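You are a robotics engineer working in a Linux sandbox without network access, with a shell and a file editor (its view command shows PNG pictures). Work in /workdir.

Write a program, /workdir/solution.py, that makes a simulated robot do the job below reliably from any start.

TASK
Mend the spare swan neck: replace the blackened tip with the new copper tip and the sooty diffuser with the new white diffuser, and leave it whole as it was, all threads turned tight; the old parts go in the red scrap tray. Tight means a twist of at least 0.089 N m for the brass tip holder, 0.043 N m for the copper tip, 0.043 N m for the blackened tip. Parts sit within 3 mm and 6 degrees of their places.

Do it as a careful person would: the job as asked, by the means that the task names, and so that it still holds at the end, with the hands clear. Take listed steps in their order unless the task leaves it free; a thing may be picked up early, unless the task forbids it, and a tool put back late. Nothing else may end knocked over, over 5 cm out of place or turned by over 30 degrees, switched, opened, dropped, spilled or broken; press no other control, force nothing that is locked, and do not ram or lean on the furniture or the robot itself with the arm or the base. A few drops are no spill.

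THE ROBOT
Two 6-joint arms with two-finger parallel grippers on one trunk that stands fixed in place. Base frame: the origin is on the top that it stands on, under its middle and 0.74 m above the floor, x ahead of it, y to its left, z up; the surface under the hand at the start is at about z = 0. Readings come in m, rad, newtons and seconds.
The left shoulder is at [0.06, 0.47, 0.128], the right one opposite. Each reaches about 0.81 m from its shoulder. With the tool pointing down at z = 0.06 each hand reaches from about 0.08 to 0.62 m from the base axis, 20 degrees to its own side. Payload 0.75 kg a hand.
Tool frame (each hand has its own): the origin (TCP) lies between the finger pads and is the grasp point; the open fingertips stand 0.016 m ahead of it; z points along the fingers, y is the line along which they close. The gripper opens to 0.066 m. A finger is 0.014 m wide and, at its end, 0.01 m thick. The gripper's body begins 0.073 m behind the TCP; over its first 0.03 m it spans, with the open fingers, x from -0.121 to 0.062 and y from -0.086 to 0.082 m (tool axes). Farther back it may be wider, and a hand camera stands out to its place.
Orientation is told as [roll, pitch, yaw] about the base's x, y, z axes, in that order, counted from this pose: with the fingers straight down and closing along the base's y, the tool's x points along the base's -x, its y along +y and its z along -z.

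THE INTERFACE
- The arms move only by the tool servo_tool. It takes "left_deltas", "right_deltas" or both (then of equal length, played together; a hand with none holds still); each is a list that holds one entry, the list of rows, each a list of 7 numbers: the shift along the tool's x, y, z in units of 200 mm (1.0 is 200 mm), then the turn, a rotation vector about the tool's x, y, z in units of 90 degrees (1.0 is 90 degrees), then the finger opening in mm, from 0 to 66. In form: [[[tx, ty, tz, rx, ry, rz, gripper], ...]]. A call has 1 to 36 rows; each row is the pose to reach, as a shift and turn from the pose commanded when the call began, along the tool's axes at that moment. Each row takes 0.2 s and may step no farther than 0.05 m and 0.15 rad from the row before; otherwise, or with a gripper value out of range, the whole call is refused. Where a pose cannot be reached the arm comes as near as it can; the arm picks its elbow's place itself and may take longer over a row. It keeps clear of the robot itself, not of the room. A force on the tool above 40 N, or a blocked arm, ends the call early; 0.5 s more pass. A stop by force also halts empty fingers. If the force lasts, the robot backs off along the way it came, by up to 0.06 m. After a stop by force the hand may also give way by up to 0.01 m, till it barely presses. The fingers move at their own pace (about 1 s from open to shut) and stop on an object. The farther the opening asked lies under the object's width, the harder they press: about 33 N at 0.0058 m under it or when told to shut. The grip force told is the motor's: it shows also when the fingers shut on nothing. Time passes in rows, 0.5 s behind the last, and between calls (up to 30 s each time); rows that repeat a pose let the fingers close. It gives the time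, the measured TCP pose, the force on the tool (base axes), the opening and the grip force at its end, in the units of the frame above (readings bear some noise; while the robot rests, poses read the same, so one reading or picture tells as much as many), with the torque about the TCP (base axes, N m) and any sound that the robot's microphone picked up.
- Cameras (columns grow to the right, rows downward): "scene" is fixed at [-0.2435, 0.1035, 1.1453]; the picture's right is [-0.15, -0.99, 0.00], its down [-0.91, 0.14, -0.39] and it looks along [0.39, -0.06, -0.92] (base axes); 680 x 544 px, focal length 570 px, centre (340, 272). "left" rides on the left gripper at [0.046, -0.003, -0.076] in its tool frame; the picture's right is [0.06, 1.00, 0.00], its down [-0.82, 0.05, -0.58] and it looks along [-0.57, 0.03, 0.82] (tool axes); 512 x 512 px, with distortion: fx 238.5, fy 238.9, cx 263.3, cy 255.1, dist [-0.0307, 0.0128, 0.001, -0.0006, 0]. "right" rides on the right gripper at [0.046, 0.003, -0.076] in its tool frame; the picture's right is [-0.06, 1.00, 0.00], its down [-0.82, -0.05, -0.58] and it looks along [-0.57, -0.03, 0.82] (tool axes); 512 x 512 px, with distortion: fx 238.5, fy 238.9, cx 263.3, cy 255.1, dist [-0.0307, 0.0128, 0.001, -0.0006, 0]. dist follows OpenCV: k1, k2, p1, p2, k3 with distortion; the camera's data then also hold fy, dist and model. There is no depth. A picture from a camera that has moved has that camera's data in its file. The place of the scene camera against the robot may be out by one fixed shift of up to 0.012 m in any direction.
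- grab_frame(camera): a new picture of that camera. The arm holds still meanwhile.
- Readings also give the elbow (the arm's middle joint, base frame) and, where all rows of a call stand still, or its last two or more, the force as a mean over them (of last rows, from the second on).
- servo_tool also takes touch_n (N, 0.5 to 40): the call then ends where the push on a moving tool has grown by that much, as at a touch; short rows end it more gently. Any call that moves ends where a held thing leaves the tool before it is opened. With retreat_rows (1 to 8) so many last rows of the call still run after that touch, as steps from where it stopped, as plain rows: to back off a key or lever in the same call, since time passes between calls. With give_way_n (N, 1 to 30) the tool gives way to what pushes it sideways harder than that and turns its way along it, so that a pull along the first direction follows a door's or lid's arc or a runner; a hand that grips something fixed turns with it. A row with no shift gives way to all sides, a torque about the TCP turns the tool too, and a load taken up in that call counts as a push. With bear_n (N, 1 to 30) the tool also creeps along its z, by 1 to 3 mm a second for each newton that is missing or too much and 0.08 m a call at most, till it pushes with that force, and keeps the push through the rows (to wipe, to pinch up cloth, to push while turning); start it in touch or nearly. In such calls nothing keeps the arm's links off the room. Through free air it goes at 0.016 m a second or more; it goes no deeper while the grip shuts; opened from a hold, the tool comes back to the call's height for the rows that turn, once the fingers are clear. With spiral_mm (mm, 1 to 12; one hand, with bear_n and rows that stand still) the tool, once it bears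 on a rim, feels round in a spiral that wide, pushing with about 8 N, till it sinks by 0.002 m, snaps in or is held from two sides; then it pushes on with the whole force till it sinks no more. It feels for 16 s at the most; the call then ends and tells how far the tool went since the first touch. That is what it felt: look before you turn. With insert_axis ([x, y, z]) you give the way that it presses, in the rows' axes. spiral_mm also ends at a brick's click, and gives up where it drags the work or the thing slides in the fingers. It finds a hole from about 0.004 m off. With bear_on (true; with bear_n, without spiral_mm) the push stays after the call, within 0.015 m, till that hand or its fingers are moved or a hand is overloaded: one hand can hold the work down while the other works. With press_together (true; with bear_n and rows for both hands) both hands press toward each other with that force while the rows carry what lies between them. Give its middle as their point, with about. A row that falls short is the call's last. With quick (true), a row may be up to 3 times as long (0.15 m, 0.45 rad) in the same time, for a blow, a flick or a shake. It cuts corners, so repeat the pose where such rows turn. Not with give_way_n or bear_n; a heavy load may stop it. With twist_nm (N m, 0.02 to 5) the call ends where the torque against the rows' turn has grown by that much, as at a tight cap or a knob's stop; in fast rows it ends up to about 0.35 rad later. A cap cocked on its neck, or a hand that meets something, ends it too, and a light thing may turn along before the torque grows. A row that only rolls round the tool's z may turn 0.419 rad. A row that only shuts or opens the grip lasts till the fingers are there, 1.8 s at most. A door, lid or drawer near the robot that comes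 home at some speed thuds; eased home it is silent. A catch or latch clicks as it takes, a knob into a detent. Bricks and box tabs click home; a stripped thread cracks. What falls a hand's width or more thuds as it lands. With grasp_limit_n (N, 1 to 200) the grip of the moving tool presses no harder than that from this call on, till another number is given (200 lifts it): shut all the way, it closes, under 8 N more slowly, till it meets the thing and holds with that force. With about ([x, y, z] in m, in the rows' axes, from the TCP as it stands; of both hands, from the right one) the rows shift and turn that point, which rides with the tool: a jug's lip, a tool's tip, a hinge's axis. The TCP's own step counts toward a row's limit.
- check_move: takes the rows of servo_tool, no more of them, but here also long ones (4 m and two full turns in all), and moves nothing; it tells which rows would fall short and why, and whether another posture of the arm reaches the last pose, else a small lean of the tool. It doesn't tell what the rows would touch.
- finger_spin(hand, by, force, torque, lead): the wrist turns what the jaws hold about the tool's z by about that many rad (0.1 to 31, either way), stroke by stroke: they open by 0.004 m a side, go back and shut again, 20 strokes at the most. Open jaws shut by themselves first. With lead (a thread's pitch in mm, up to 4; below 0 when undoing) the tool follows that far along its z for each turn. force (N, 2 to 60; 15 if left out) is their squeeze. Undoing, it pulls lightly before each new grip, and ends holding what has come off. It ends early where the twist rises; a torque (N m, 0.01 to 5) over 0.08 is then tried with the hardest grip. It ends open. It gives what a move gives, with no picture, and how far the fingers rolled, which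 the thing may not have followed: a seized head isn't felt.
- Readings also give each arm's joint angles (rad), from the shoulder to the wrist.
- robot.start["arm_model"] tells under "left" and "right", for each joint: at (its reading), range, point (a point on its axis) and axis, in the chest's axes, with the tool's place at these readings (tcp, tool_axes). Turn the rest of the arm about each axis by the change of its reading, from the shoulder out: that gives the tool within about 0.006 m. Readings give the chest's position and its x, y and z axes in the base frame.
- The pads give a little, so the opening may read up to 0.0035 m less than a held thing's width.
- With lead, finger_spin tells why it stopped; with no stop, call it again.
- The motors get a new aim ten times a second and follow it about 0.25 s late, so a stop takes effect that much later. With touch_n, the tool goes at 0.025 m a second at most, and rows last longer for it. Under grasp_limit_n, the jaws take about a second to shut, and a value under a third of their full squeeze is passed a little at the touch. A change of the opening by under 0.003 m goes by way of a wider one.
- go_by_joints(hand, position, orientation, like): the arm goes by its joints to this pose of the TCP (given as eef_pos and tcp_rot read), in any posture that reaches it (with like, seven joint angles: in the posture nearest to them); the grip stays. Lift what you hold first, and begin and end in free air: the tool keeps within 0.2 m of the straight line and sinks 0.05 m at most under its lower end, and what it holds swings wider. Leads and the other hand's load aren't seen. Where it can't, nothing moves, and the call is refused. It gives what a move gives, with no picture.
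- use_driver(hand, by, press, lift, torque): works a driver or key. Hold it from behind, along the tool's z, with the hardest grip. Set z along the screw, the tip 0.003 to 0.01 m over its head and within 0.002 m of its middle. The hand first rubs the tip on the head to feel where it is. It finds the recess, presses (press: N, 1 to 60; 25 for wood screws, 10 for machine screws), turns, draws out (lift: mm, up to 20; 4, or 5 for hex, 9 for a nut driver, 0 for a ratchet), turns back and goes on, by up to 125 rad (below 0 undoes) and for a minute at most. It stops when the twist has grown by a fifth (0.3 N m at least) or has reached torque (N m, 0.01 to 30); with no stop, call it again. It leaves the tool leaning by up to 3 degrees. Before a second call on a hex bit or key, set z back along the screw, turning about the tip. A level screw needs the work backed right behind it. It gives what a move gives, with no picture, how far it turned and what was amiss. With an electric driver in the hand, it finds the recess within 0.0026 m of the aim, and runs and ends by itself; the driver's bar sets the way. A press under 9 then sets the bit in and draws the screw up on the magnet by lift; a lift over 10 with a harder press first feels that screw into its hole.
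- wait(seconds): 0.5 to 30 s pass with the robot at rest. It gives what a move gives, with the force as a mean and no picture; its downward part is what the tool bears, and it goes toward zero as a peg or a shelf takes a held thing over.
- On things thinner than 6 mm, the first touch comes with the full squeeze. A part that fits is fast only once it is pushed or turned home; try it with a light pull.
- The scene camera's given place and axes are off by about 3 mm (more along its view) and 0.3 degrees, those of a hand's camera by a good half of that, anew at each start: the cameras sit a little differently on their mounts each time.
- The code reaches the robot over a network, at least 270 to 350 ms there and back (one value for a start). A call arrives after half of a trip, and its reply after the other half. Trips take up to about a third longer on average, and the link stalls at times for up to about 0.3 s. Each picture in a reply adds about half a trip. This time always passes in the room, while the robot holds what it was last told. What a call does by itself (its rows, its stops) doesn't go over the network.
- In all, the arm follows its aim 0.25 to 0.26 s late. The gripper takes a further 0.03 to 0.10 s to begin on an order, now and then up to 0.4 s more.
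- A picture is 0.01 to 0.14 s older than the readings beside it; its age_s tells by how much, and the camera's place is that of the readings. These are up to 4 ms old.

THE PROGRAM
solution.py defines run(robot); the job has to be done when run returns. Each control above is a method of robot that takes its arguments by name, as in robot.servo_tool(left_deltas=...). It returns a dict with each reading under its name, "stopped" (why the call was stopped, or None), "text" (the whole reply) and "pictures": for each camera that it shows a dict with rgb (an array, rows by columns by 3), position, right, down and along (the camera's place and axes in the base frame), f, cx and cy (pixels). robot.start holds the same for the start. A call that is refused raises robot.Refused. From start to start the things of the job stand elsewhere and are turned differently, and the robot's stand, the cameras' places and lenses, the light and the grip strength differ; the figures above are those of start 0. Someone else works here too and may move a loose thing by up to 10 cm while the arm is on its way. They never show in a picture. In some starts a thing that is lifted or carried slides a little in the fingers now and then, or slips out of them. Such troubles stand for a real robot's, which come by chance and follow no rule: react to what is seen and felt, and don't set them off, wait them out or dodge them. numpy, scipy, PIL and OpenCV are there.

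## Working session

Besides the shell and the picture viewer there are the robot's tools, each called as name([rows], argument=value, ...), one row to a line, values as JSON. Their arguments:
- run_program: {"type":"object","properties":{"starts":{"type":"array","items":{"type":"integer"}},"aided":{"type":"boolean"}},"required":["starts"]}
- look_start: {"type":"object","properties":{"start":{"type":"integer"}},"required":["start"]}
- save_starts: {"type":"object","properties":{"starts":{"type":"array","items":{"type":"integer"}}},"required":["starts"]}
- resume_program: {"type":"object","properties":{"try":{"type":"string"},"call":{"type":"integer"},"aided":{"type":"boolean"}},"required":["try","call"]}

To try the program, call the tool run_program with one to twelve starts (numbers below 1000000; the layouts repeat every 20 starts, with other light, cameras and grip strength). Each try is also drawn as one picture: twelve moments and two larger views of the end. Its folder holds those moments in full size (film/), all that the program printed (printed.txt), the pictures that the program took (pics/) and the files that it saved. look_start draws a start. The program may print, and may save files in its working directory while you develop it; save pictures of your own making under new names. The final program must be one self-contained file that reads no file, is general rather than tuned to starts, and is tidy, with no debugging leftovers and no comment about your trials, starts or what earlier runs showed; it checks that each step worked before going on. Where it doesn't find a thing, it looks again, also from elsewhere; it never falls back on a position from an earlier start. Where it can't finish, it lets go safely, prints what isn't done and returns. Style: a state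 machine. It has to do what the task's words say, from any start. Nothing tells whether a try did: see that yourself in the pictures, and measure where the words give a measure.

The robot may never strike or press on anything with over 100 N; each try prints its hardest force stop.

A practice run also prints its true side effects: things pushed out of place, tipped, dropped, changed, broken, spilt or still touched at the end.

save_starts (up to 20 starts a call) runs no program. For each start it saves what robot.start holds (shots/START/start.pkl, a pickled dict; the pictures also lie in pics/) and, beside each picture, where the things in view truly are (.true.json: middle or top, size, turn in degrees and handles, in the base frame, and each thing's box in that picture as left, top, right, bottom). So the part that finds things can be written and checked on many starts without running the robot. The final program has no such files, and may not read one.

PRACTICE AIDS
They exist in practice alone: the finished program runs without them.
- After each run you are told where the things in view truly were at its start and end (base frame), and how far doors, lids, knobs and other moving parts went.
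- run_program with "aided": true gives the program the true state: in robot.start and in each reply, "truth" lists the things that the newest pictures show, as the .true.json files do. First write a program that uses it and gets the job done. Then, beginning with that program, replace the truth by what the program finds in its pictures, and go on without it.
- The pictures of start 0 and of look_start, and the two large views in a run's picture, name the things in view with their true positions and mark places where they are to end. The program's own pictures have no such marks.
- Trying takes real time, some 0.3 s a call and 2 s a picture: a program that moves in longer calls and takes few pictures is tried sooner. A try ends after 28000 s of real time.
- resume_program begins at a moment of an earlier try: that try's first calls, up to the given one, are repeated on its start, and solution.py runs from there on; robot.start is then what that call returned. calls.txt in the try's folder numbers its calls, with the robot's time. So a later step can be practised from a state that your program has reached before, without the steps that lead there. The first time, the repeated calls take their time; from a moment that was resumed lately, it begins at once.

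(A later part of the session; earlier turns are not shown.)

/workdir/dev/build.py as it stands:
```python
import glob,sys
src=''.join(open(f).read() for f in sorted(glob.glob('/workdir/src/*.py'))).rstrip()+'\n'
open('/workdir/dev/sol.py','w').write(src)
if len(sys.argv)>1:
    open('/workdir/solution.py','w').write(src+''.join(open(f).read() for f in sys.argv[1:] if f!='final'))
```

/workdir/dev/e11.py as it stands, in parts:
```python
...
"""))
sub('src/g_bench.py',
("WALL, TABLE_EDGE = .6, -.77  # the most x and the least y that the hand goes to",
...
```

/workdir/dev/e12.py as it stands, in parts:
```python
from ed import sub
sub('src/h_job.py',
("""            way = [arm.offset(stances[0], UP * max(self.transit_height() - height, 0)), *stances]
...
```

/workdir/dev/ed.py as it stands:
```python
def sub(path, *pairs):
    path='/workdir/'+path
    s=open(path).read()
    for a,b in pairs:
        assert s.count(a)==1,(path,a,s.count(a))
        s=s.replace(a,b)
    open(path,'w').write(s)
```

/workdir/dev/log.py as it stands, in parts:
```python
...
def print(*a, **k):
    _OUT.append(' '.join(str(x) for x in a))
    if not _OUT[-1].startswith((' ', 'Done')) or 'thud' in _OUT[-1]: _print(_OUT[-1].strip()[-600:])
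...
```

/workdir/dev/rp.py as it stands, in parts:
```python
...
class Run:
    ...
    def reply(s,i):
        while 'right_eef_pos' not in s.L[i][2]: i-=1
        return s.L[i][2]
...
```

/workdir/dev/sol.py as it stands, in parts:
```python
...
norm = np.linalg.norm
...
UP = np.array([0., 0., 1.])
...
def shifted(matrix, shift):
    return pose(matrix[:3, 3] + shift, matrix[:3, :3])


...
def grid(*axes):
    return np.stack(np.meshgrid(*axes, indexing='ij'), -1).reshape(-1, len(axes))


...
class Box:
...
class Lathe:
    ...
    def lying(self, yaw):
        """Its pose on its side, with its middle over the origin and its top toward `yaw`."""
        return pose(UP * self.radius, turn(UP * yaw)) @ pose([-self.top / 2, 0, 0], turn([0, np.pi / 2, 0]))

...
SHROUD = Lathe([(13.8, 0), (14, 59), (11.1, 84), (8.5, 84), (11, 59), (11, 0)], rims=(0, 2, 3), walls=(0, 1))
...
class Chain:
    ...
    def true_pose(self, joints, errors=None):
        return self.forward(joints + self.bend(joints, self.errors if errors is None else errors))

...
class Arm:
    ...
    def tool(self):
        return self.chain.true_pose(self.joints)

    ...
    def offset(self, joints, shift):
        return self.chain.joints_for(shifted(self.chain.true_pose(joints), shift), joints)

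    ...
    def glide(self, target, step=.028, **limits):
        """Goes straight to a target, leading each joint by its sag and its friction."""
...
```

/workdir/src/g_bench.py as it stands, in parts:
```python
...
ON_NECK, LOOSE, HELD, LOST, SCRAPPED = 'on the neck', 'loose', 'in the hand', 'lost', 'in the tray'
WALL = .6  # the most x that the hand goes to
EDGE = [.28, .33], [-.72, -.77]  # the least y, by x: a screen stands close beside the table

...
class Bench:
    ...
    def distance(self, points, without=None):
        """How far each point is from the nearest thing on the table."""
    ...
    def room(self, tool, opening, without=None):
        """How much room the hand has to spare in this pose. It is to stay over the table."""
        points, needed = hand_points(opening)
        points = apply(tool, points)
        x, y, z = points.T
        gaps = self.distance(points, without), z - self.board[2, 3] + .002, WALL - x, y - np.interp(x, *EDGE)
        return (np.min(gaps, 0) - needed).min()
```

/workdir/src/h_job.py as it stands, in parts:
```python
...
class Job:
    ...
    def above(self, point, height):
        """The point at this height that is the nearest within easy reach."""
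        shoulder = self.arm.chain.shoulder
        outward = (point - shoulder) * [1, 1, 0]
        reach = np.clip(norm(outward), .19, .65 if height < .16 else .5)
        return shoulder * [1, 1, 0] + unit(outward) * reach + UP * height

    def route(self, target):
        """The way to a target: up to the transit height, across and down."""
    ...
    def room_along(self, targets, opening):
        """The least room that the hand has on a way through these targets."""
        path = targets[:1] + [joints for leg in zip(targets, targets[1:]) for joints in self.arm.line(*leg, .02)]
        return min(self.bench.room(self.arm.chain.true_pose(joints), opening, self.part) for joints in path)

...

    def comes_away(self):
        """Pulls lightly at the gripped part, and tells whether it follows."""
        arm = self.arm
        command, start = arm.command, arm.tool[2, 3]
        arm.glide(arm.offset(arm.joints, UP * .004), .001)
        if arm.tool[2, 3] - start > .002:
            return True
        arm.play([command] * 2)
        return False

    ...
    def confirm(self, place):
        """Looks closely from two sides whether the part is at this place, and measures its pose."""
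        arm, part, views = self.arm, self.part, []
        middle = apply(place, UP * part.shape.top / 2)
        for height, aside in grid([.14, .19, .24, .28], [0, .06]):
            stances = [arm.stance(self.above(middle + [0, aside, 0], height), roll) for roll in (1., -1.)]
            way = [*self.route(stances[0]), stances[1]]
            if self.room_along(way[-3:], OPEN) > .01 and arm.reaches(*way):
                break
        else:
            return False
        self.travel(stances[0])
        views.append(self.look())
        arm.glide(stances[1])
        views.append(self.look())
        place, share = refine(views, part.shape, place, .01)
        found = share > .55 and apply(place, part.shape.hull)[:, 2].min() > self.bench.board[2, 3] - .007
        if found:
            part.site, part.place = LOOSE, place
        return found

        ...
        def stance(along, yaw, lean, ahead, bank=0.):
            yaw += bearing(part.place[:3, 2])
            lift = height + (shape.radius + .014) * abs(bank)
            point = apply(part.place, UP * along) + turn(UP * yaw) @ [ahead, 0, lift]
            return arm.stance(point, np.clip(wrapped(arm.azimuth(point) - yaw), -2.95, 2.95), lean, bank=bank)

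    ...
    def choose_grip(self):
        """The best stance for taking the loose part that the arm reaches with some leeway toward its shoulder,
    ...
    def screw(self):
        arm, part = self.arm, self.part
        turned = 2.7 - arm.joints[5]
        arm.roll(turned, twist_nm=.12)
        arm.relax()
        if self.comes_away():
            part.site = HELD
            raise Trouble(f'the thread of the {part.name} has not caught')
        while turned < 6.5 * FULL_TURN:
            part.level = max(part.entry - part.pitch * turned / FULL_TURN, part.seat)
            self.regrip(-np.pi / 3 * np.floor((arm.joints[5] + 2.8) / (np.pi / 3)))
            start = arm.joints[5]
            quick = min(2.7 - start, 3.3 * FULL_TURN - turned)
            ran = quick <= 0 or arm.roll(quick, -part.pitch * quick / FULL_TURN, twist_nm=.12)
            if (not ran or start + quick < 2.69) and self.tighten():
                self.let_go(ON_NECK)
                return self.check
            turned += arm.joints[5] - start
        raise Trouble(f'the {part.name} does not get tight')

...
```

View /workdir/v/m.png

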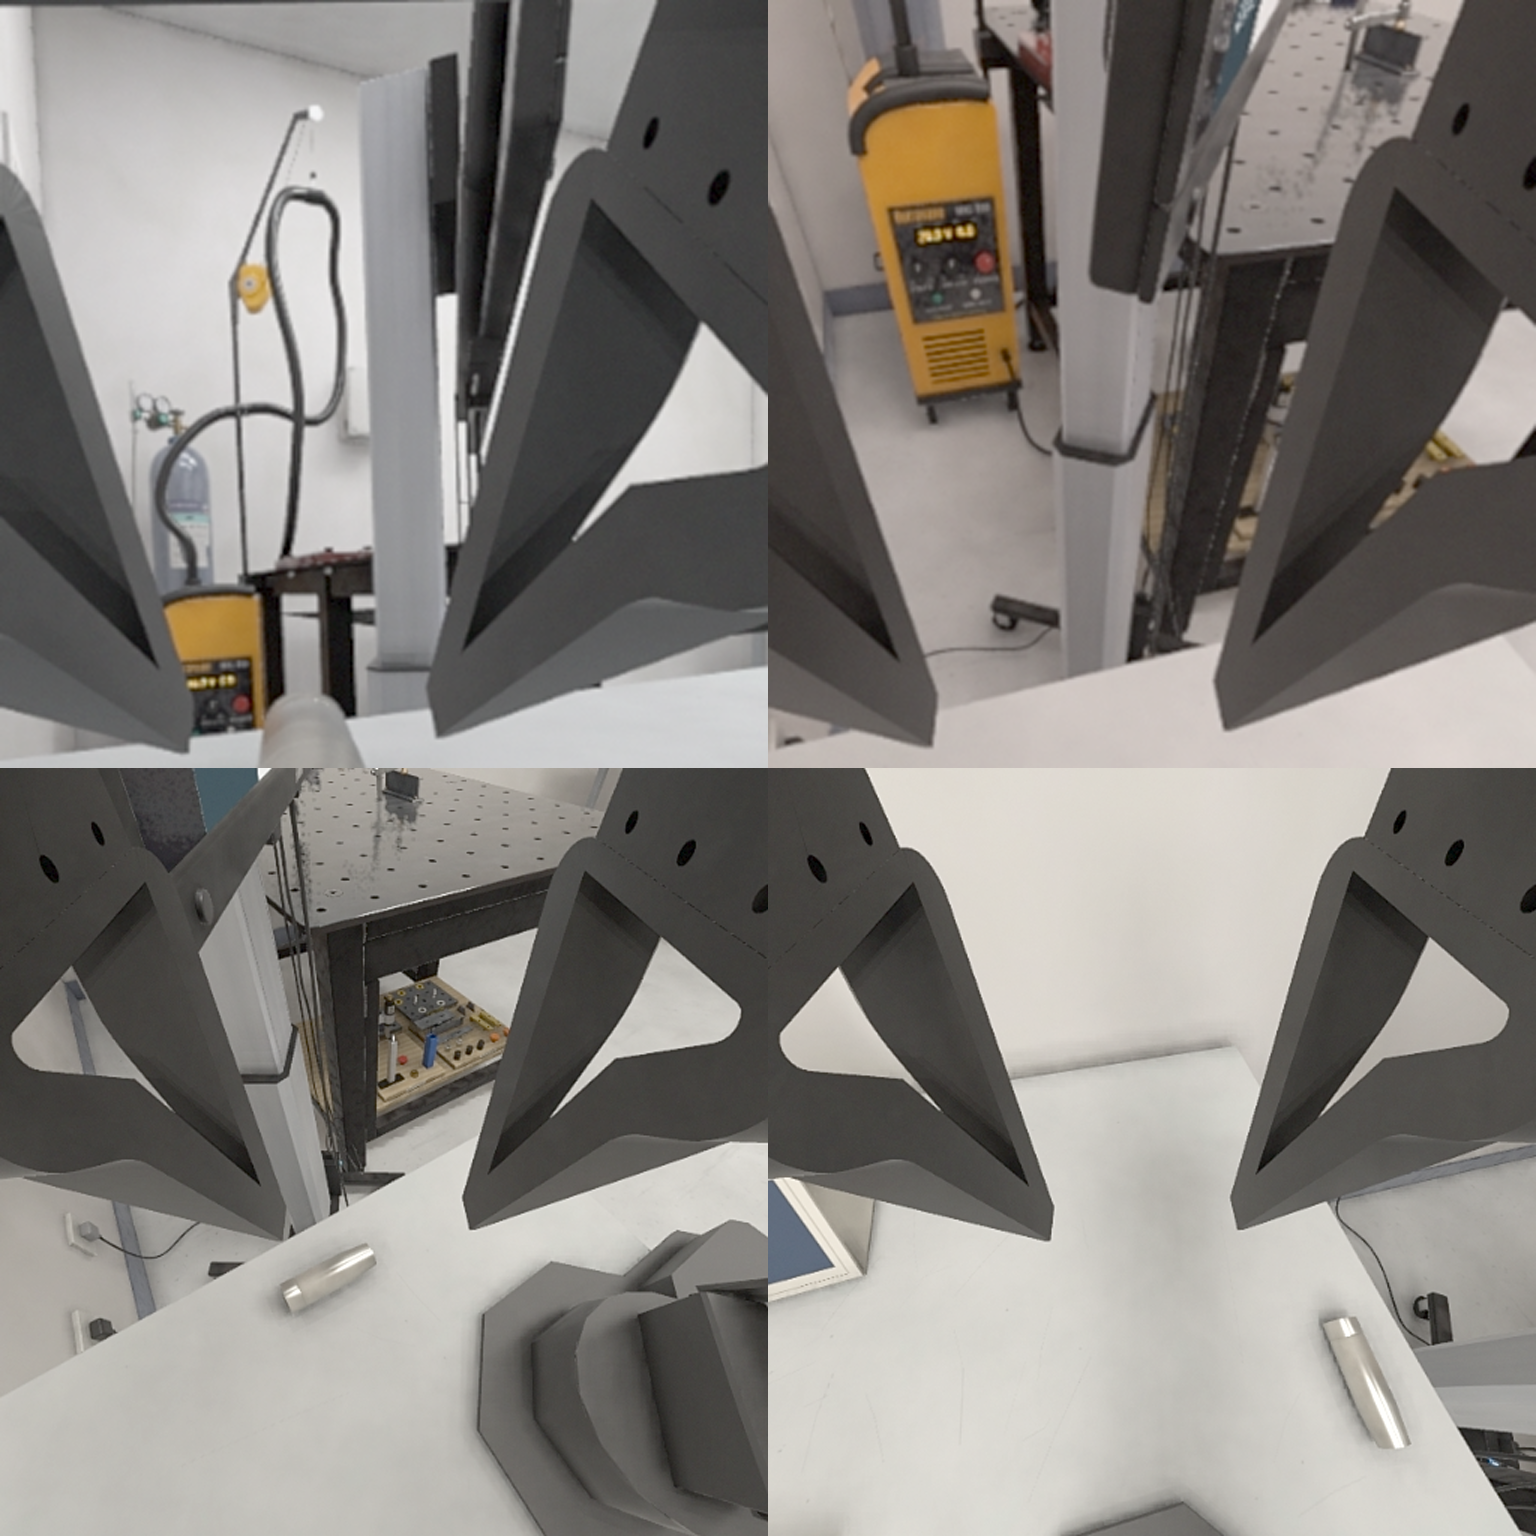

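```bash
cd /workdir/dev; cat > e14.py <<'E'
from ed import sub
sub('src/h_job.py',
("""        \"\"\"The point at this height that is the nearest within easy reach.\"\"\"
        shoulder = self.arm.chain.shoulder
        outward = (point - shoulder) * [1, 1, 0]
        reach = np.clip(norm(outward), .19, .65 if height < .16 else .5)
""","""        \"\"\"The point at this height that is the nearest within easy reach and clear of the screen.\"\"\"
        shoulder, high = self.arm.chain.shoulder, height > .16
        outward = (np.maximum(point, [-1, -.6 if high else -1, 0]) - shoulder) * [1, 1, 0]
        reach = np.clip(norm(outward), .19, .5 if high else .65)
"""),
("""        for height, aside in grid([.14, .19, .24, .28], [0, .06]):
            stances = [arm.stance(self.above(middle + [0, aside, 0], height), roll) for roll in (1., -1.)]
""","""        for height, twist in grid([.14, .19, .24, .28], [0, -1.5]):
            stances = [arm.stance(self.above(middle, height), roll + twist) for roll in (1., -1.)]
"""),
("""    def comes_away(self):
        \"\"\"Pulls lightly at the gripped part, and tells whether it follows.\"\"\"
""","""    def comes_away(self, height=.004):
        \"\"\"Pulls lightly at the gripped part, and tells whether it follows.\"\"\"
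"""),
("""        arm.glide(arm.offset(arm.joints, UP * .004), .001)
        if arm.tool[2, 3] - start > .002:
""","""        arm.glide(arm.offset(arm.joints, UP * height), .001)
        if arm.tool[2, 3] - start > .38 * height:
"""),
("""        if self.comes_away():
            part.site = HELD""","""        if self.comes_away(.0018) and self.comes_away():
            part.site = HELD"""))
sub('src/g_bench.py',
("WALL = .6  # the most x that the hand goes to\nEDGE = [.28, .33], [-.72, -.77]  # the least y, by x: a screen stands close beside the table",
 "WALL, SIDE = .6, -.8  # the most x and the least y that the hand goes to\nSCREEN = Box([-.5, -1.5, .25], [.31, -.735, 1.])  # it hangs close beside the table"),
("WALL - x, y - np.interp(x, *EDGE)","WALL - x, y - SIDE, SCREEN.distance(points)"))
E
python3 e14.py; python3 build.py; cat > t62.py <<'E'
from rp import *
R=Run('049_start248');j=R.job;b=j.bench;a=j.arm;j.surveyed=True;a.reply=R.reply(598);a.reaches=lambda *a:True
for p in b.parts: p.site=LOST
class Stop(Exception): pass
def tr(q): print('   view',q,a.chain.true_pose(q)[:3,3]);raise Stop
j.travel=tr;j.part=b.shroud;j.goal=j.mount
for c,yaw in (([.207,-.667],3.14),([.207,-.667],1.57),([.207,-.667],-1.57),([.15,-.69],0),([.3,-.69],.7),([.45,-.68],0),([.52,-.5],0),([.52,-.5],1.5),([.56,-.4],1.5),([.1,-.65],.3),([.02,-.62],.3),([.18,-.45],1.5),([.17,-.53],1.)):
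    P=shifted(SHROUD.lying(yaw),np.r_[c,b.board[2,3]]);print(c,yaw)
    try: print('   confirm',j.confirm(P))
    except Stop: pass
    j.part.site,j.part.place=LOOSE,P;j.grips=[]
    try: g,h,o=j.choose_grip();G=a.chain.true_pose(g);print('   grip',g,G[:3,2],'%.1f %.1f'%(1e3*b.room(G,o,j.part),1e3*j.room_along([*j.route(h),g][-3:],o)))
    except Trouble as e: print('   ',e)
E
python3 t62.py
```

```text
[0.207, -0.667] 3.14
   view [-0.72 -0.54  2.2  -0.07  1.47 -0.48] [ 0.21 -0.6   0.19]
   grip [-0.93 -0.07  2.46 -0.07  0.75 -0.91] [-0.  0. -1.] -0.1 -0.1
[0.207, -0.667] 1.57
   view [-0.72 -0.54  2.2  -0.07  1.47 -0.48] [ 0.21 -0.6   0.19]
   grip [-0.89 -0.11  2.5  -0.07  0.75 -2.44] [-0.  0. -1.] 1.5 1.5
[0.207, -0.667] -1.57
   view [-0.72 -0.54  2.2  -0.07  1.47 -0.48] [ 0.21 -0.6   0.19]
   grip [-0.89 -0.11  2.5  -0.07  0.75 -2.44] [-0.  0. -1.] 1.5 1.5
[0.15, -0.69] 0
   confirm False
   grip [-1.1  -0.22  2.61 -0.26  0.56 -0.93] [-0.   -0.22 -0.98] 1.2 -1.7
[0.3, -0.69] 0.7
   view [-0.5  -0.27  1.99 -0.07  1.42 -0.48] [ 0.3  -0.6   0.19]
   grip [-0.31  0.47  1.98 -0.81  1.35  2.57] [-0.6  -0.5  -0.62] 2.1 2.1
[0.45, -0.68] 0
   view [-0.49  0.31  1.45 -0.07  1.38 -0.48] [ 0.45 -0.68  0.14]
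   grip [-0.49  0.46  1.66 -0.07  1.02 -0.47] [-0.  0. -1.] 1.5 1.5
[0.52, -0.5] 0
   confirm False
   grip [-0.06  0.52  1.57 -0.07  1.05  2.97] [-0.  0. -1.] 1.5 1.5
[0.52, -0.5] 1.5
   confirm False
   grip [-0.11  0.3   1.97 -0.03  0.44  1.52] [ 0.42 -0.03 -0.9 ] 2.0 -3.0
[0.56, -0.4] 1.5
   confirm False
    the hand cannot get at the shroud
[0.1, -0.65] 0.3
   confirm False
   grip [-0.59  0.18  2.55 -0.79  1.19  2.81] [-0.75 -0.23 -0.62] 2.1 2.1
[0.02, -0.62] 0.3
   confirm False
   grip [-1.99 -0.3   2.69 -0.07  0.75  0.87] [ 0.  0. -1.] 1.5 -1.3
[0.18, -0.45] 1.5
   view [ 0.16 -0.53  2.37 -0.07  1.3   1.02] [ 0.25 -0.44  0.14]
   grip [ 0.95  0.16  2.59 -0.52  1.25  2.94] [-0.06 -0.78 -0.62] 2.1 2.1
[0.17, -0.53] 1.0
   view [-0.5  -0.53  2.37 -0.07  1.3   1.02] [ 0.23 -0.56  0.14]
   grip [ 0.37  0.13  2.63 -0.58  1.22  2.92] [-0.42 -0.66 -0.62] 2.1 2.1
```

```bash
cd /workdir; ls; ls src dev; wc -l src/*.py; cat dev/build.py
```

```text
dev
pics
runs
shots
solution.py
src
start0
v
dev:
V3.pkl
arm0.py
arm1.py
base.py
build.py
c2.py
cal0.pkl
cal1.pkl
cal2.pkl
cal_s2.pkl
calls.py
e1.py
e10.py
e11.py
e12.py
e13.py
e14.py
e2.py
e3.py
e4.py
e5.py
e6.py
e7.py
e8.py
e9.py
ed.py
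f1.py
f2.py
f3.py
f4.py
f5.py
f6.py
f7.py
f8.py
f9.py
fing.pkl
fit.py
geo.py
h_job_old.txt
kin.py
layouts.pkl
ld.py
log.py
m1.py
mont.py
plot.py
rp.py
s2.py
sol.py
solution_042.txt
t1.py
t10.py
t11.py
t12.py
t13.py
t14.py
t15.py
t2.py
t20.py
t21.py
t22.py
t23.py
t24.py
t25.py
t26.py
t27.py
t28.py
t29.py
t3.py
t30.py
t31.py
t32.py
t33.py
t34.py
t35.py
t36.py
t37.py
t38.py
t39.py
t4.py
t40.py
t41.py
t42.py
t43.py
t44.py
t45.py
t46.py
t47.py
t48.py
t49.py
t5.py
t50.py
t51.py
t52.py
t53.py
t54.py
t55.py
t56.py
t57.py
t58.py
t59.py
t6.py
t60.py
t61.py
t62.py
t7.py
t8.py
t9.py
vis.py
x1.py
x2.py
x3.py
x4.py
x5.py

src:
a_geometry.py
b_shapes.py
c_view.py
d_chain.py
e_arm.py
f_sight.py
g_bench.py
h_job.py
   96 src/a_geometry.py
  175 src/b_shapes.py
  262 src/c_view.py
   74 src/d_chain.py
  148 src/e_arm.py
   76 src/f_sight.py
   99 src/g_bench.py
  605 src/h_job.py
 1535 total
import glob,sys
src=''.join(open(f).read() for f in sorted(glob.glob('/workdir/src/*.py'))).rstrip()+'\n'
open('/workdir/dev/sol.py','w').write(src)
if len(sys.argv)>1:
    open('/workdir/solution.py','w').write(src+''.join(open(f).read() for f in sys.argv[1:] if f!='final'))
```

```bash
cd /workdir; cat src/h_job.py
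```

```text
# --------------------------------------------------------------------------------------------- job

TRANSIT = .215  # fingertips and loads travel at this height, over everything that stands on the table
OPEN = .066
PATIENCE = 12  # setbacks that one step may have
LOOKOUTS = [(.16, -.19, 1.3), (.23, -.15, 1.2), (.16, -.27, -1.3), (.25, -.36, .6), (.27, -.5, 0), (.2, -.08, -1.3),
            (.4, -.45, 1.5), (.4, -.45, -1.5), (.15, -.02, 0), (.2, -.6, 1.3)]
PARKING = np.array([[.27, -.42, 0], [.26, -.53, 0], [.38, -.42, 0], [.37, -.53, 0], [.4, -.625, 0]])
SLANT, SLANT_ROLL = .9, 1.3  # the lean and the roll at which a part that lies on the last of these spots is taken


class Job:
    """The state machine. Each state is a method that does one thing, checks it and returns the next state."""

    def __init__(self, robot):
        self.robot, self.arm, self.bench = robot, Arm(robot), Bench()
        self.sight, bench = Sight(self.arm), self.bench
        self.plan = [(bench.shroud, self.park, 'take the shroud off'),
                     (bench.holder, self.secure, 'tighten the holder, so that it stays when the tip is undone'),
                     (bench.old_tip, self.scrap, 'scrap the blackened tip'),
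                     (bench.holder, self.park, 'take the holder off'),
                     (bench.old_diffuser, self.scrap, 'scrap the sooty diffuser'),
                     (bench.new_diffuser, self.mount, 'fit the white diffuser'),
                     (bench.holder, self.mount, 'screw the holder on'),
                     (bench.new_tip, self.mount, 'screw the copper tip in'),
                     (bench.shroud, self.mount, 'push the shroud on')]
        self.part, self.goal, _ = self.plan[0]
        self.setbacks, self.grips = 0, []  # of the present step
        self.surveyed = False

    def run(self):
        state = self.survey
        while state:
            try:
                state = state()
            except (Trouble, self.robot.Refused, np.linalg.LinAlgError) as trouble:
                print(f'{state.__name__}: {trouble}')
                if isinstance(trouble, Slipped):
                    self.let_slip()
                self.setbacks += 1
                state = self.recover if self.setbacks <= PATIENCE + 3 else None
        if self.plan:
            print('Not done:', '; '.join(words for _, _, words in self.plan))

    # ---- moves

    def transit_height(self):
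        clear = max(TRANSIT, self.bench.summit() + .015) if self.surveyed else TRANSIT
        return clear + max(.016, self.part.place[2, 3] if self.part.site == HELD else 0)

    def above(self, point, height):
        """The point at this height that is the nearest within easy reach and clear of the screen."""
        shoulder, high = self.arm.chain.shoulder, height > .16
        outward = (np.maximum(point, [-1, -.6 if high else -1, 0]) - shoulder) * [1, 1, 0]
        reach = np.clip(norm(outward), .19, .5 if high else .65)
        return shoulder * [1, 1, 0] + unit(outward) * reach + UP * height

    def route(self, target):
        """The way to a target: up to the transit height, across and down."""
        arm, height = self.arm, self.transit_height()
        start, end = arm.tool[:3, 3], arm.chain.true_pose(target)[:3, 3]
        if norm((end - start)[:2]) < .02 and abs(target[5] - arm.joints[5]) < .3:
            return [target]
        way = [arm.stance(self.above(start, height), arm.joints[5])] if start[2] < height - .005 else []
        if end[2] < height - .005:
            way.append(arm.stance(self.above(end, height), target[5]))
        return way + [target]

    def travel(self, target):
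        for joints in self.route(target):
            sinks = self.arm.chain.true_pose(joints)[2, 3] < self.arm.tool[2, 3] - .05
            self.arm.glide(joints, .012 if sinks and self.part.site == HELD else .028)

    def room_along(self, targets, opening):
        """The least room that the hand has on a way through these targets."""
        path = targets[:1] + [joints for leg in zip(targets, targets[1:]) for joints in self.arm.line(*leg, .02)]
        return min(self.bench.room(self.arm.chain.true_pose(joints), opening, self.part) for joints in path)

    def lower(self, target, spare=.005):
        """Sinks slowly to a little beyond the target, so that it presses lightly on what it meets.
        Gives how far above the target it stands."""
        arm = self.arm
        arm.glide(arm.offset(target, -UP * spare), .001, touch_n=20)
        return arm.tool[2, 3] - arm.chain.true_pose(target)[2, 3]

    def set_down(self, target):
        """Sinks in small steps till the held part's foot holds the hand back."""
        arm, level = self.arm, self.arm.chain.true_pose(target)[2, 3]
        arm.settle(arm.offset(target, UP * .006), strict=False)
        for height in np.arange(.0045, -.007, -.0015):
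            arm.glide(arm.offset(target, UP * height), touch_n=20)
            if arm.tool[2, 3] - level - height > .0022:
                break

    def upright_lean(self):
        """The lean of the fingers at which the held part is upright. One held end to end counts as lying across."""
        axis = self.part.place[:3, 2]
        return np.arctan2(-axis[0], -axis[2]) if abs(axis[1]) < .7 else np.pi / 2

    def carrying(self, point, roll, tipped=0.):
        """The stance that has the held part's foot at a point, upright or tipped by an angle."""
        return self.arm.stance(point, roll, self.upright_lean() + tipped, self.part.place[:3, 3])

    def close(self):
        part, arm = self.part, self.arm
        arm.fingers(0)
        width = part.width_for(arm.tool)
        if not .75 * width < arm.width < width + .0028:
            raise Trouble(f'the fingers have not closed on the {part.name}')
        arm.least_width = .55 * arm.width

    def regrip(self, angle):
        """Takes the part anew with the wrist turned, and centred on the neck, which may have crept."""
        arm, part = self.arm, self.part
        arm.fingers(part.width + .02)
        arm.roll(angle, rate=.4)
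        self.track_neck()
        target = arm.stance(self.bench.neck[:3, 3] + UP * (part.level + part.grip), arm.joints[5])
        if norm((arm.chain.true_pose(target) - arm.tool)[:2, 3]) > .0009:
            arm.settle(target)
        self.close()

    def let_go(self, site):
        part, arm = self.part, self.arm
        arm.relax()
        if part.site == HELD:
            part.place = arm.tool @ part.place
        part.site = site
        arm.fingers(arm.width + .02)

    def let_slip(self):
        self.arm.least_width = 0.
        if self.part.site == HELD:
            self.part.site, self.part.place = LOST, self.arm.tool @ self.part.place

    def comes_away(self, height=.004):
        """Pulls lightly at the gripped part, and tells whether it follows."""
        arm = self.arm
        command, start = arm.command, arm.tool[2, 3]
        arm.glide(arm.offset(arm.joints, UP * height), .001)
        if arm.tool[2, 3] - start > .38 * height:
            return True
        arm.play([command] * 2)
        return False

    def tighten(self):
        """Turns the gripped part in small steps till it bears its twist. False where the wrist runs out first."""
        arm, part, twists = self.arm, self.part, [0.]
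        while arm.joints[5] < 2.8:
            step = 0. if twists[-1] > part.twist else .05 if twists[-1] > .04 else .14
            arm.roll(step, -part.pitch * step / FULL_TURN, rate=.07)
            twists.append(arm.reply['right_wrist_torque'][2])
            if min(twists[-2:]) > part.twist or sum(twists[-10:]) / 10 > .8 * part.twist:
                return True
        return False

    # ---- looks

    def look(self):
        """Takes a picture. A held part is measured in it, and then left out of account."""
        view, part = self.sight.look(), self.part
        if part.site == HELD:
            held = view.tool @ part.place
            slide = np.clip(part.shape.top + .01 - inv(part.place)[2, 3], .004, .03)  # as far as the pads still hold it
            place, share = locate([view], part.shape, held, (.002, 0, .004))
            slid, slid_share = locate([view], part.shape, held @ pose(-UP * slide / 2), (.002, 0, slide / 2))
            if max(share, slid_share - .1) > .4:
                part.place = inv(view.tool) @ (place if share > slid_share - .1 else slid)
            view.cover_shape(view.eye(view.tool @ part.place), part.shape)
        return view

    def look_from(self, point, roll=0., lean=0.):
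        self.travel(self.arm.stance(point, roll, lean))
        return self.look()

    def lookouts(self):
        return (self.look_from(np.array([x, y, .27]), roll) for x, y, roll in LOOKOUTS)

    def seek(self, box, rough, views):
        """Finds a box near a place: in these views, or else from the lookouts, whose views are added."""
        reach, tilt = (.13, 0) if self.surveyed else (.22, .1)
        for view in itertools.chain(list(views), self.lookouts()):
            if view not in views:
                views.append(view)
            place = spot_box(view, box, rough * [1, 1, 0], reach, tilt)
            if place is not None:
                return place
        raise Trouble('the neck, the board or the tray is not to be seen')

    def find_neck(self, roll, height):
        """Looks down on the neck from this height, and seeks it anew if its plate is not where it was."""
        bench = self.bench
        for _ in range(3):
            view = self.look_from(bench.neck[:3, 3] * [1, 1, 0] + UP * height, roll)
            plate, share = refit_box(view, PLATE, bench.neck)
            if share > .6:
                bench.neck = plate
                return view
            bench.neck = self.seek(PLATE, bench.neck[:3, 3], [view])
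        raise Trouble('the neck is not to be seen')

    def track_neck(self):
        """Measures the place of the neck's axis from close by."""
        view, bench = self.look(), self.bench
        place, share = locate([view], bench.stack(), bench.neck, (.006, .006, 0))
        plate, plate_share = refit_box(view, PLATE, place)
        if share < .33 or plate_share < .5 or norm((plate - place)[:3, 3]) > .0028:
            raise Trouble('the neck has moved')
        bench.neck = pose(place[:3, 3], plate[:3, :3])

    def shows_on_neck(self):
        """Looks from two sides whether the part is on the neck, and measures its pose there. The shroud
        leans where it is not pushed home."""
        part, bench = self.part, self.bench
        views = [self.find_neck(roll, part.entry + part.shape.top + .025) for roll in (1.2, -1.2)]
        middle, half = (part.entry + part.seat) / 2, (part.entry - part.seat) / 2
        leans = span(.05 * (part is bench.shroud), .05)
        fits = [locate(views, part.shape, bench.neck @ nudge([0, 0, middle, x, y, 0]), (.002, .002, half + .003),
                       leans.max() / 2) for x, y in grid(leans, leans)]
        place, share = max(fits, key=lambda result: result[1])
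        if share > .55:
            part.place, part.level = place, place[2, 3] - bench.neck[2, 3]
        return share > .55

    def look_at_tray(self):
        """Finds the tray, and measures how much of its floor is covered."""
        tray = self.bench.tray[:3, 3]
        point = np.array([np.clip(tray[0] + .03, .2, .24), min(tray[1] - .15, .03), .25])
        views = [self.look_from(point, self.arm.azimuth(point) - bearing(tray - point), .6)]
        self.bench.tray = self.seek(TRAY, tray, views)
        return covered_area(views[-1], self.bench.tray)

    def has_reached_tray(self):
        area = self.look_at_tray()
        grown, self.bench.scrap_area = area - self.bench.scrap_area, area
        return grown > .0001

    def candidates(self, part, view, postures):
        """Poses at which a picture seems to show a loose part, the likeliest first."""
        bench = self.bench
        board = spot_box(view, BOARD, bench.board[:3, 3] * [1, 1, 0], .12)
        if board is not None and norm((board - bench.board)[:2, 3]) > .004:
            bench.board = pose(np.r_[board[:2, 3], bench.board[2, 3]], board[:3, :3])
        tiles = bench.tiles()
        found = [result for some in postures for result in scan(view, part.shape, part.colour, tiles, some)]
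        return [place for place, share in sorted(found, key=lambda result: -result[1]) if share > .52]

    def confirm(self, place):
        """Looks closely from two sides whether the part is at this place, and measures its pose."""
        arm, part, views = self.arm, self.part, []
        middle = apply(place, UP * part.shape.top / 2)
        for height, twist in grid([.14, .19, .24, .28], [0, -1.5]):
            stances = [arm.stance(self.above(middle, height), roll + twist) for roll in (1., -1.)]
            way = [*self.route(stances[0]), stances[1]]
            if self.room_along(way[-3:], OPEN) > .01 and arm.reaches(*way):
                break
        else:
            return False
        self.travel(stances[0])
        views.append(self.look())
        arm.glide(stances[1])
        views.append(self.look())
        place, share = refine(views, part.shape, place, .01)
        found = share > .55 and apply(place, part.shape.hull)[:, 2].min() > self.bench.board[2, 3] - .007
        if found:
            part.site, part.place = LOOSE, place
        return found

    def search(self):
        """Searches the table for the part, standing or lying: first round its last place, then everywhere."""
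        part, tried = self.part, []
        postures = [np.eye(4)], [part.shape.lying(yaw) for yaw in np.arange(15) * np.pi / 15]
        last = self.above(np.minimum(part.place[:3, 3], [.3, -.05, 0]), .26)
        for view in itertools.chain((self.look_from(last, roll) for roll in (1.2, -1.2)), self.lookouts()):
            for place in self.candidates(part, view, postures)[:2]:
                if all(norm((place - other)[:3, 3]) > .012 or place[:3, 2] @ other[:3, 2] < .8 for other in tried):
                    tried.append(place)
                    if self.confirm(place):
                        return
        raise Trouble(f'the {part.name} is not to be seen')

    # ---- grips

    def rolls(self, near):
        """Rolls of the hand for gripping the upright part, the nearest first. The holder is taken by its flats."""
        place, rolls = self.bench.place(self.part), span(2.7, .3)
        if self.part is self.bench.holder:
            flat = (self.arm.azimuth(place[:3, 3]) - bearing(place[:3, 0])) % (np.pi / 3)
            rolls = flat + np.arange(-3, 3) * np.pi / 3
        return sorted((roll for roll in rolls if abs(roll) < 2.85), key=lambda roll: abs(roll - near))

    def standing_grips(self):
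        """Stances that take the standing part, each with its drawback."""
        part = self.part
        heights = part.grip + np.array([0, .006, .012] if part.shape is TIP else [0])
        for roll, lean, aside, height in grid(self.rolls(0), [0, -.2, -.35, -.5], [0, .0045, -.0045], heights):
< truncated lines 297-309 >
...ce(point, np.clip(wrapped(arm.azimuth(point) - yaw), -2.95, 2.95), lean, bank=bank)

        if self.goal != self.scrap:
            yield 0, stance(max(part.grip - .005, .026), np.pi, SLANT, 0)
        shares, banks = ([.1, .3, .5, .7, .88], span(.44, .22)) if shape is SHROUD else ([.3, .5, .7], span(.16, .16))
        for yaw, skew, share, lean, bank in grid([0, np.pi], span(.25, .25), shares, [-.55, -.3, 0, .3, .65], banks):
            cost = 5 + 20 * abs(skew) + 8 * abs(share - .5) + 5 * abs(lean) + .25 * abs(bank) / shape.radius
            yield cost, stance(share * shape.top, yaw + skew, lean, -height * np.tan(lean), bank)
        if shape is not SHROUD:
            for yaw, aside, lean in grid([-np.pi / 2, np.pi / 2], span(.003, .003), span(.3, .3)):
                cost = 12 + 1000 * abs(aside) + 5 * abs(lean)
                yield cost, stance(shape.top / 2, yaw, lean, aside - height * np.tan(lean))

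    def choose_grip(self):
        """The best stance for taking the loose part that the arm reaches with some leeway toward its shoulder,
        one that hovers over it, and the fingers' opening. Grips that have been tried count as worse."""
        arm, part, options = self.arm, self.part, []
        top = apply(part.place, part.shape.hull)[:, 2].max()
        for cost, grip in self.standing_grips() if is_upright(part.place) else self.lying_grips():
            tool = arm.chain.true_pose(grip)
            opening = part.width_for(tool) + .016
            room = self.bench.room(tool, opening, part)
            if room > -.005 and abs(grip[3]) < 1.3 and grip[4] > .2 and abs(grip[5]) < 3:
                cost += np.interp(room, [-.005, 0, .005], [50, 12, 0])
                cost += 4 * sum(norm(grip - old) < .1 for old in self.grips)
                options.append((cost, grip, top + .026 - tool[2, 3], opening))
        inward = .006 * unit((arm.chain.shoulder - part.place[:3, 3]) * [1, 1, 0])
        for _, grip, rise, opening in sorted(options, key=lambda option: option[0]):
            hover = arm.backed(grip, rise)
            way = [*self.route(hover), grip]
            nearer = [arm.offset(joints, inward) for joints in (grip, arm.backed(grip, rise / 2), hover)]
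            if self.room_along(way[-3:], opening) > -.005 and arm.reaches(*way, *nearer):
                self.grips.append(grip)
                return grip, hover, opening
        raise Trouble(f'the hand cannot get at the {part.name}')

    # ---- states

    def survey(self):
        """Calibrates the arm and finds everything that the job needs."""
        arm, sight, bench = self.arm, self.sight, self.bench
        arm.fingers(.012)
        narrow = next(self.lookouts())
        arm.fingers(OPEN)
        views = [self.look()]
        sight.find_mount([narrow, *views])
        sight.aim(views[0])
        neck = self.seek(PLATE, np.array([.2, -.1, 0]), views)
        board = self.seek(BOARD, np.array([.15, -.25, 0]), views)
        for place, height, roll, lean, back in ((neck, .26, 2.3, 0, 0), (neck, .26, 1.2, .3, .07), (neck, .26, 0, 0, 0),
                                                (neck, .26, -2.3, 0, 0), (neck, .26, -1.2, .3, .07),
                                                (neck, .25, 0, .4, .12), (board, .25, 0, -.3, -.07)):
            heading = turn(UP * (arm.azimuth(place[:3, 3]) - roll))[:, 0]
            views.append(self.look_from(self.above(place[:3, 3] - back * heading, height), roll, lean))
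        low = .16 if norm((neck - board)[:2, 3]) > .14 else .25
        for roll in (1.5, -1.5):
            arm.glide(arm.stance(self.above(board[:3, 3], low), roll))
            views.append(self.look())
        bench.neck, bench.board = sight.calibrate(views, neck, board)
        bench.leaflet = spot_leaflet(views)
        trays = [spot_box(view, TRAY, np.array([.15, .15, 0]), .15) for view in views]
        trays = [place for place in trays if place is not None] or [self.seek(TRAY, np.array([.15, .15, 0]), [])]
        bench.tray = min(trays, key=lambda place: sum(norm((place - other)[:2, 3]) for other in trays))
        for part in (bench.new_diffuser, bench.new_tip):
            found = (place for view in views[::-1] for place in self.candidates(part, view, [[np.eye(4)]]))
            part.place = next(found, bench.board)
        if BOARD.distance(apply(inv(bench.board), bench.new_tip.place[:3, 3])) < .02:
            self.plan.insert(0, (bench.new_tip, self.park, 'move the copper tip, which the board could knock over'))
        self.surveyed = True
        return self.take_up

    def find(self):
        """Finds the part whose turn it is."""
        part = self.part
        if self.setbacks > PATIENCE:
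            return self.withdraw
        self.arm.fingers(.05)
        if part.site == LOST or part.site == ON_NECK and self.setbacks:
            if not self.bench.seat_is_taken(part) and self.shows_on_neck():
                askew = part is self.bench.shroud and part.level > part.seat + .004
                part.site = LOOSE if askew else ON_NECK
                return self.grip_loose if askew else self.grip_mounted
            if part.site == LOST and self.goal == self.scrap and self.has_reached_tray():
                part.site = SCRAPPED
                return self.next_step
        if part.site == ON_NECK:
            return self.grip_mounted
        if part.site == LOST or not self.confirm(part.place):
            self.search()
        return self.grip_loose

    def grip_mounted(self):
        arm, part, bench = self.arm, self.part, self.bench
        self.find_neck(0, self.transit_height())
        roll = self.rolls(0 if self.goal == self.secure or not part.pitch else 2.4 if part.shape is TIP else 2.1)[0]
        arm.fingers(part.width + .022)
        arm.glide(arm.stance(bench.neck[:3, 3] * [1, 1, 0] + UP * (bench.summit() + .022), roll))
        self.track_neck()
        arm.settle(arm.stance(bench.neck[:3, 3] + UP * (part.level + part.grip), roll))
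        self.close()
        return self.secure if self.goal == self.secure else self.unscrew if part.pitch else self.lift

    def grip_loose(self):
        arm, part = self.arm, self.part
        grip, hover, opening = self.choose_grip()
        arm.fingers(opening)
        self.travel(hover)
        reach = (.004, .004, 0) if is_upright(part.place) else (0, .004, .004)
        place, share = locate([self.look()], part.shape, part.place, reach)
        if share < .4:
            raise Trouble(f'the {part.name} has moved')
        shift, part.place = (place - part.place)[:3, 3], place
        arm.settle(arm.offset(grip, shift), strict=False)
        self.close()
        return self.lift

    def secure(self):
        if not self.tighten():
            raise Trouble('the holder does not get tight')
        self.let_go(ON_NECK)
        return self.next_step

    def unscrew(self):
        arm, part = self.arm, self.part
        stroke = FULL_TURN * (3 / 4 if part.shape is TIP else 2 / 3)
        rise = part.pitch * stroke / FULL_TURN
        while part.level < part.entry + 3 * part.pitch:
            arm.roll(-stroke, rise)
            part.level += rise
            if part.level > part.entry + .3 * part.pitch and self.comes_away():
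                return self.lift
            self.regrip(stroke)
        raise Trouble(f'the {part.name} does not come loose')

    def lift(self):
        """Lifts the gripped part clear, and sees how it sits in the fingers."""
        arm, part, bench = self.arm, self.part, self.bench
        mounted, level = part.site == ON_NECK, bench.place(part)[2, 3]
        held = pose([0, 0, part.grip], FINGERS_DOWN) if mounted else inv(arm.tool) @ part.place
        part.site, part.place = HELD, held
        if abs(held[1, 2]) < .7:
            part.place = pose(held[:3, 3] * [1, 0, 1], turn([0, self.upright_lean(), 0]) @ FINGERS_DOWN)
        arm.rise(.014, .002)
        arm.rise(max(bench.summit() + .012 - (arm.tool @ part.place)[2, 3], .005) if mounted else .012)
        self.look()
        if (arm.tool @ part.place)[2, 3] < level + .005:
            self.let_go(LOST)
            raise Trouble(f'the {part.name} has stayed behind')
        return self.deliver

    def deliver(self):
        """A part that is to go on the neck but sits badly in the fingers is first put down and taken anew."""
        foot = self.part.place[:3, 3]
        askew = abs(self.upright_lean()) > .04 or abs(foot[0]) > .002 or not -.004 < foot[2] - self.part.grip < .007
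        return self.park if askew and self.goal == self.mount else self.goal

    def park(self):
        """Stands the held part on a free spot of the table. One that lies across the fingers is laid down
        the right way round to be taken at a slant."""
        arm, part, bench = self.arm, self.part, self.bench
        spots, roll, tipped = bench.ground(PARKING), 0., 0.
        if abs(self.upright_lean()) > .8:
            tipped = -np.sign(self.upright_lean()) * np.pi / 2
            spots = spots[-1:] + [0, -part.shape.top / 2, part.shape.radius]
            roll = wrapped(SLANT_ROLL + bearing(part.place[:3, 2] * [1, -1, 0]))
        spot = spots[np.minimum(bench.distance(spots), .08).argmax()]
        self.travel(self.carrying(spot + UP * .02, roll, tipped))
        self.look()
        self.set_down(self.carrying(spot, roll, tipped))
        self.let_go(LOOSE)
        arm.rise(apply(part.place, part.shape.hull)[:, 2].max() + .03 - arm.tool[2, 3])
        if tipped:
            self.setbacks += 1
            return self.find
        place, share = locate([self.look()], part.shape, part.place, (.004, .004, 0))
        if share < .4:
            raise Trouble(f'the {part.name} does not stand where it was put')
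        part.place = place
        return self.next_step if self.goal == self.park else self.find

    def scrap(self):
        """Lays the held part in the tray."""
        arm, part, bench = self.arm, self.part, self.bench
        bench.scrap_area = self.look_at_tray()
        along = bench.tray[:3, 0] * np.sign(bench.tray[1, 0])
        spot = bench.tray[:3, 3] + along * (.018 if part.shape is TIP else -.02) + UP * .004
        points = np.r_[apply(part.place, part.shape.hull), grid([-.007, .007], [0], [.016])]
        for lean, roll in grid([.5, .35, .65, .2, .8], [0, -.3, -.6]):
            down = arm.stance(spot, roll, lean, apply(part.place, UP * part.shape.top / 3))
            down = arm.offset(down, UP * (spot[2] - apply(arm.chain.true_pose(down), points)[:, 2].min()))
            over = arm.offset(down, UP * .12)
            room = self.room_along([arm.joints, over, arm.offset(down, UP * .04)], arm.width)
            if room > 0 and arm.reaches(over, down):
                break
        else:
            raise Trouble('the tray is out of reach')
        back = arm.joints
        arm.glide(over)
        view = self.look()
        around = spot + grid(span(.02, .005), span(.02, .005), [0])
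        if sample(view.mask(is_red), view.project(view.camera, around)).mean() < .6:
            arm.glide(back)
            raise Trouble('the tray has moved')
        arm.glide(arm.offset(down, UP * .012), .012)
        self.lower(down, .009)
        self.let_go(LOST)
        arm.glide(over)
        arm.glide(back)
        if not self.has_reached_tray():
            raise Trouble(f'the {part.name} does not show in the tray')
        part.site = SCRAPPED
        return self.next_step

    def mount(self):
        """Sets the held part on the neck."""
        arm, part, bench = self.arm, self.part, self.bench
        roll = -2.7 if part.pitch else 0.

        def at(level):
            return self.carrying(bench.neck[:3, 3] + UP * level, roll)

        self.find_neck(roll, self.transit_height())
        for level in [bench.summit() + .012] + [part.entry + .004] * (part is not bench.shroud):
            arm.settle(at(level), strict=False)
            self.track_neck()
        if self.deliver() != self.mount:
            return self.park
        arm.settle(at(part.entry + .003), .004)
        part.level = part.entry if part.pitch else part.seat + .02 * (part is bench.shroud)
        if self.lower(at(part.level)) > .003:
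            raise Trouble(f'the {part.name} does not go on')
        part.site = ON_NECK
        if part.pitch:
            return self.screw
        if part is bench.shroud:
            arm.glide(at(part.seat - .005), .001, touch_n=35)
        part.level = part.seat
        self.let_go(ON_NECK)
        return self.check

    def screw(self):
        arm, part = self.arm, self.part
        turned = 2.7 - arm.joints[5]
        arm.roll(turned, twist_nm=.12)
        arm.relax()
        if self.comes_away(.0018) and self.comes_away():
            part.site = HELD
            raise Trouble(f'the thread of the {part.name} has not caught')
        while turned < 6.5 * FULL_TURN:
            part.level = max(part.entry - part.pitch * turned / FULL_TURN, part.seat)
            self.regrip(-np.pi / 3 * np.floor((arm.joints[5] + 2.8) / (np.pi / 3)))
            start = arm.joints[5]
            quick = min(2.7 - start, 3.3 * FULL_TURN - turned)
            ran = quick <= 0 or arm.roll(quick, -part.pitch * quick / FULL_TURN, twist_nm=.12)
            if (not ran or start + quick < 2.69) and self.tighten():
                self.let_go(ON_NECK)
                return self.check
            turned += arm.joints[5] - start
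        raise Trouble(f'the {part.name} does not get tight')

    def check(self):
        """Measures whether the part is home."""
        part = self.part
        if not self.shows_on_neck() or part.level - part.seat > .0017:
            raise Trouble(f'the {part.name} is not home')
        part.level = part.seat
        return self.next_step

    def next_step(self):
        print('Done:', self.plan.pop(0)[2])
        return self.take_up if self.plan else self.withdraw

    def take_up(self):
        (self.part, self.goal, _), self.setbacks, self.grips = self.plan[0], 0, []
        return self.find

    def recover(self):
        """Gets the hand clear and takes the step up again. Every other time, and when giving up, a held
        part is first put down."""
        arm, part = self.arm, self.part
        arm.relax()
        if part.site != HELD:
            arm.fingers(min(max(arm.width, part.width) + .012, OPEN))
        arm.glide(arm.backed(arm.joints, .02) if self.setbacks % 2 else arm.offset(arm.joints, UP * .02), .004)
        if arm.tool[2, 3] < .15:
            arm.glide(arm.offset(arm.joints, self.above(arm.tool[:3, 3], .15) - arm.tool[:3, 3]), .015)
        if part.site == HELD:
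            return self.deliver if self.setbacks % 2 and self.setbacks <= PATIENCE else self.park
        return self.survey if not self.surveyed and self.setbacks <= PATIENCE else self.find

    def withdraw(self):
        self.arm.fingers(.05)
        self.travel(self.arm.stance(np.array([.3, -.4, .28])))


def run(robot):
    Job(robot).run()
```

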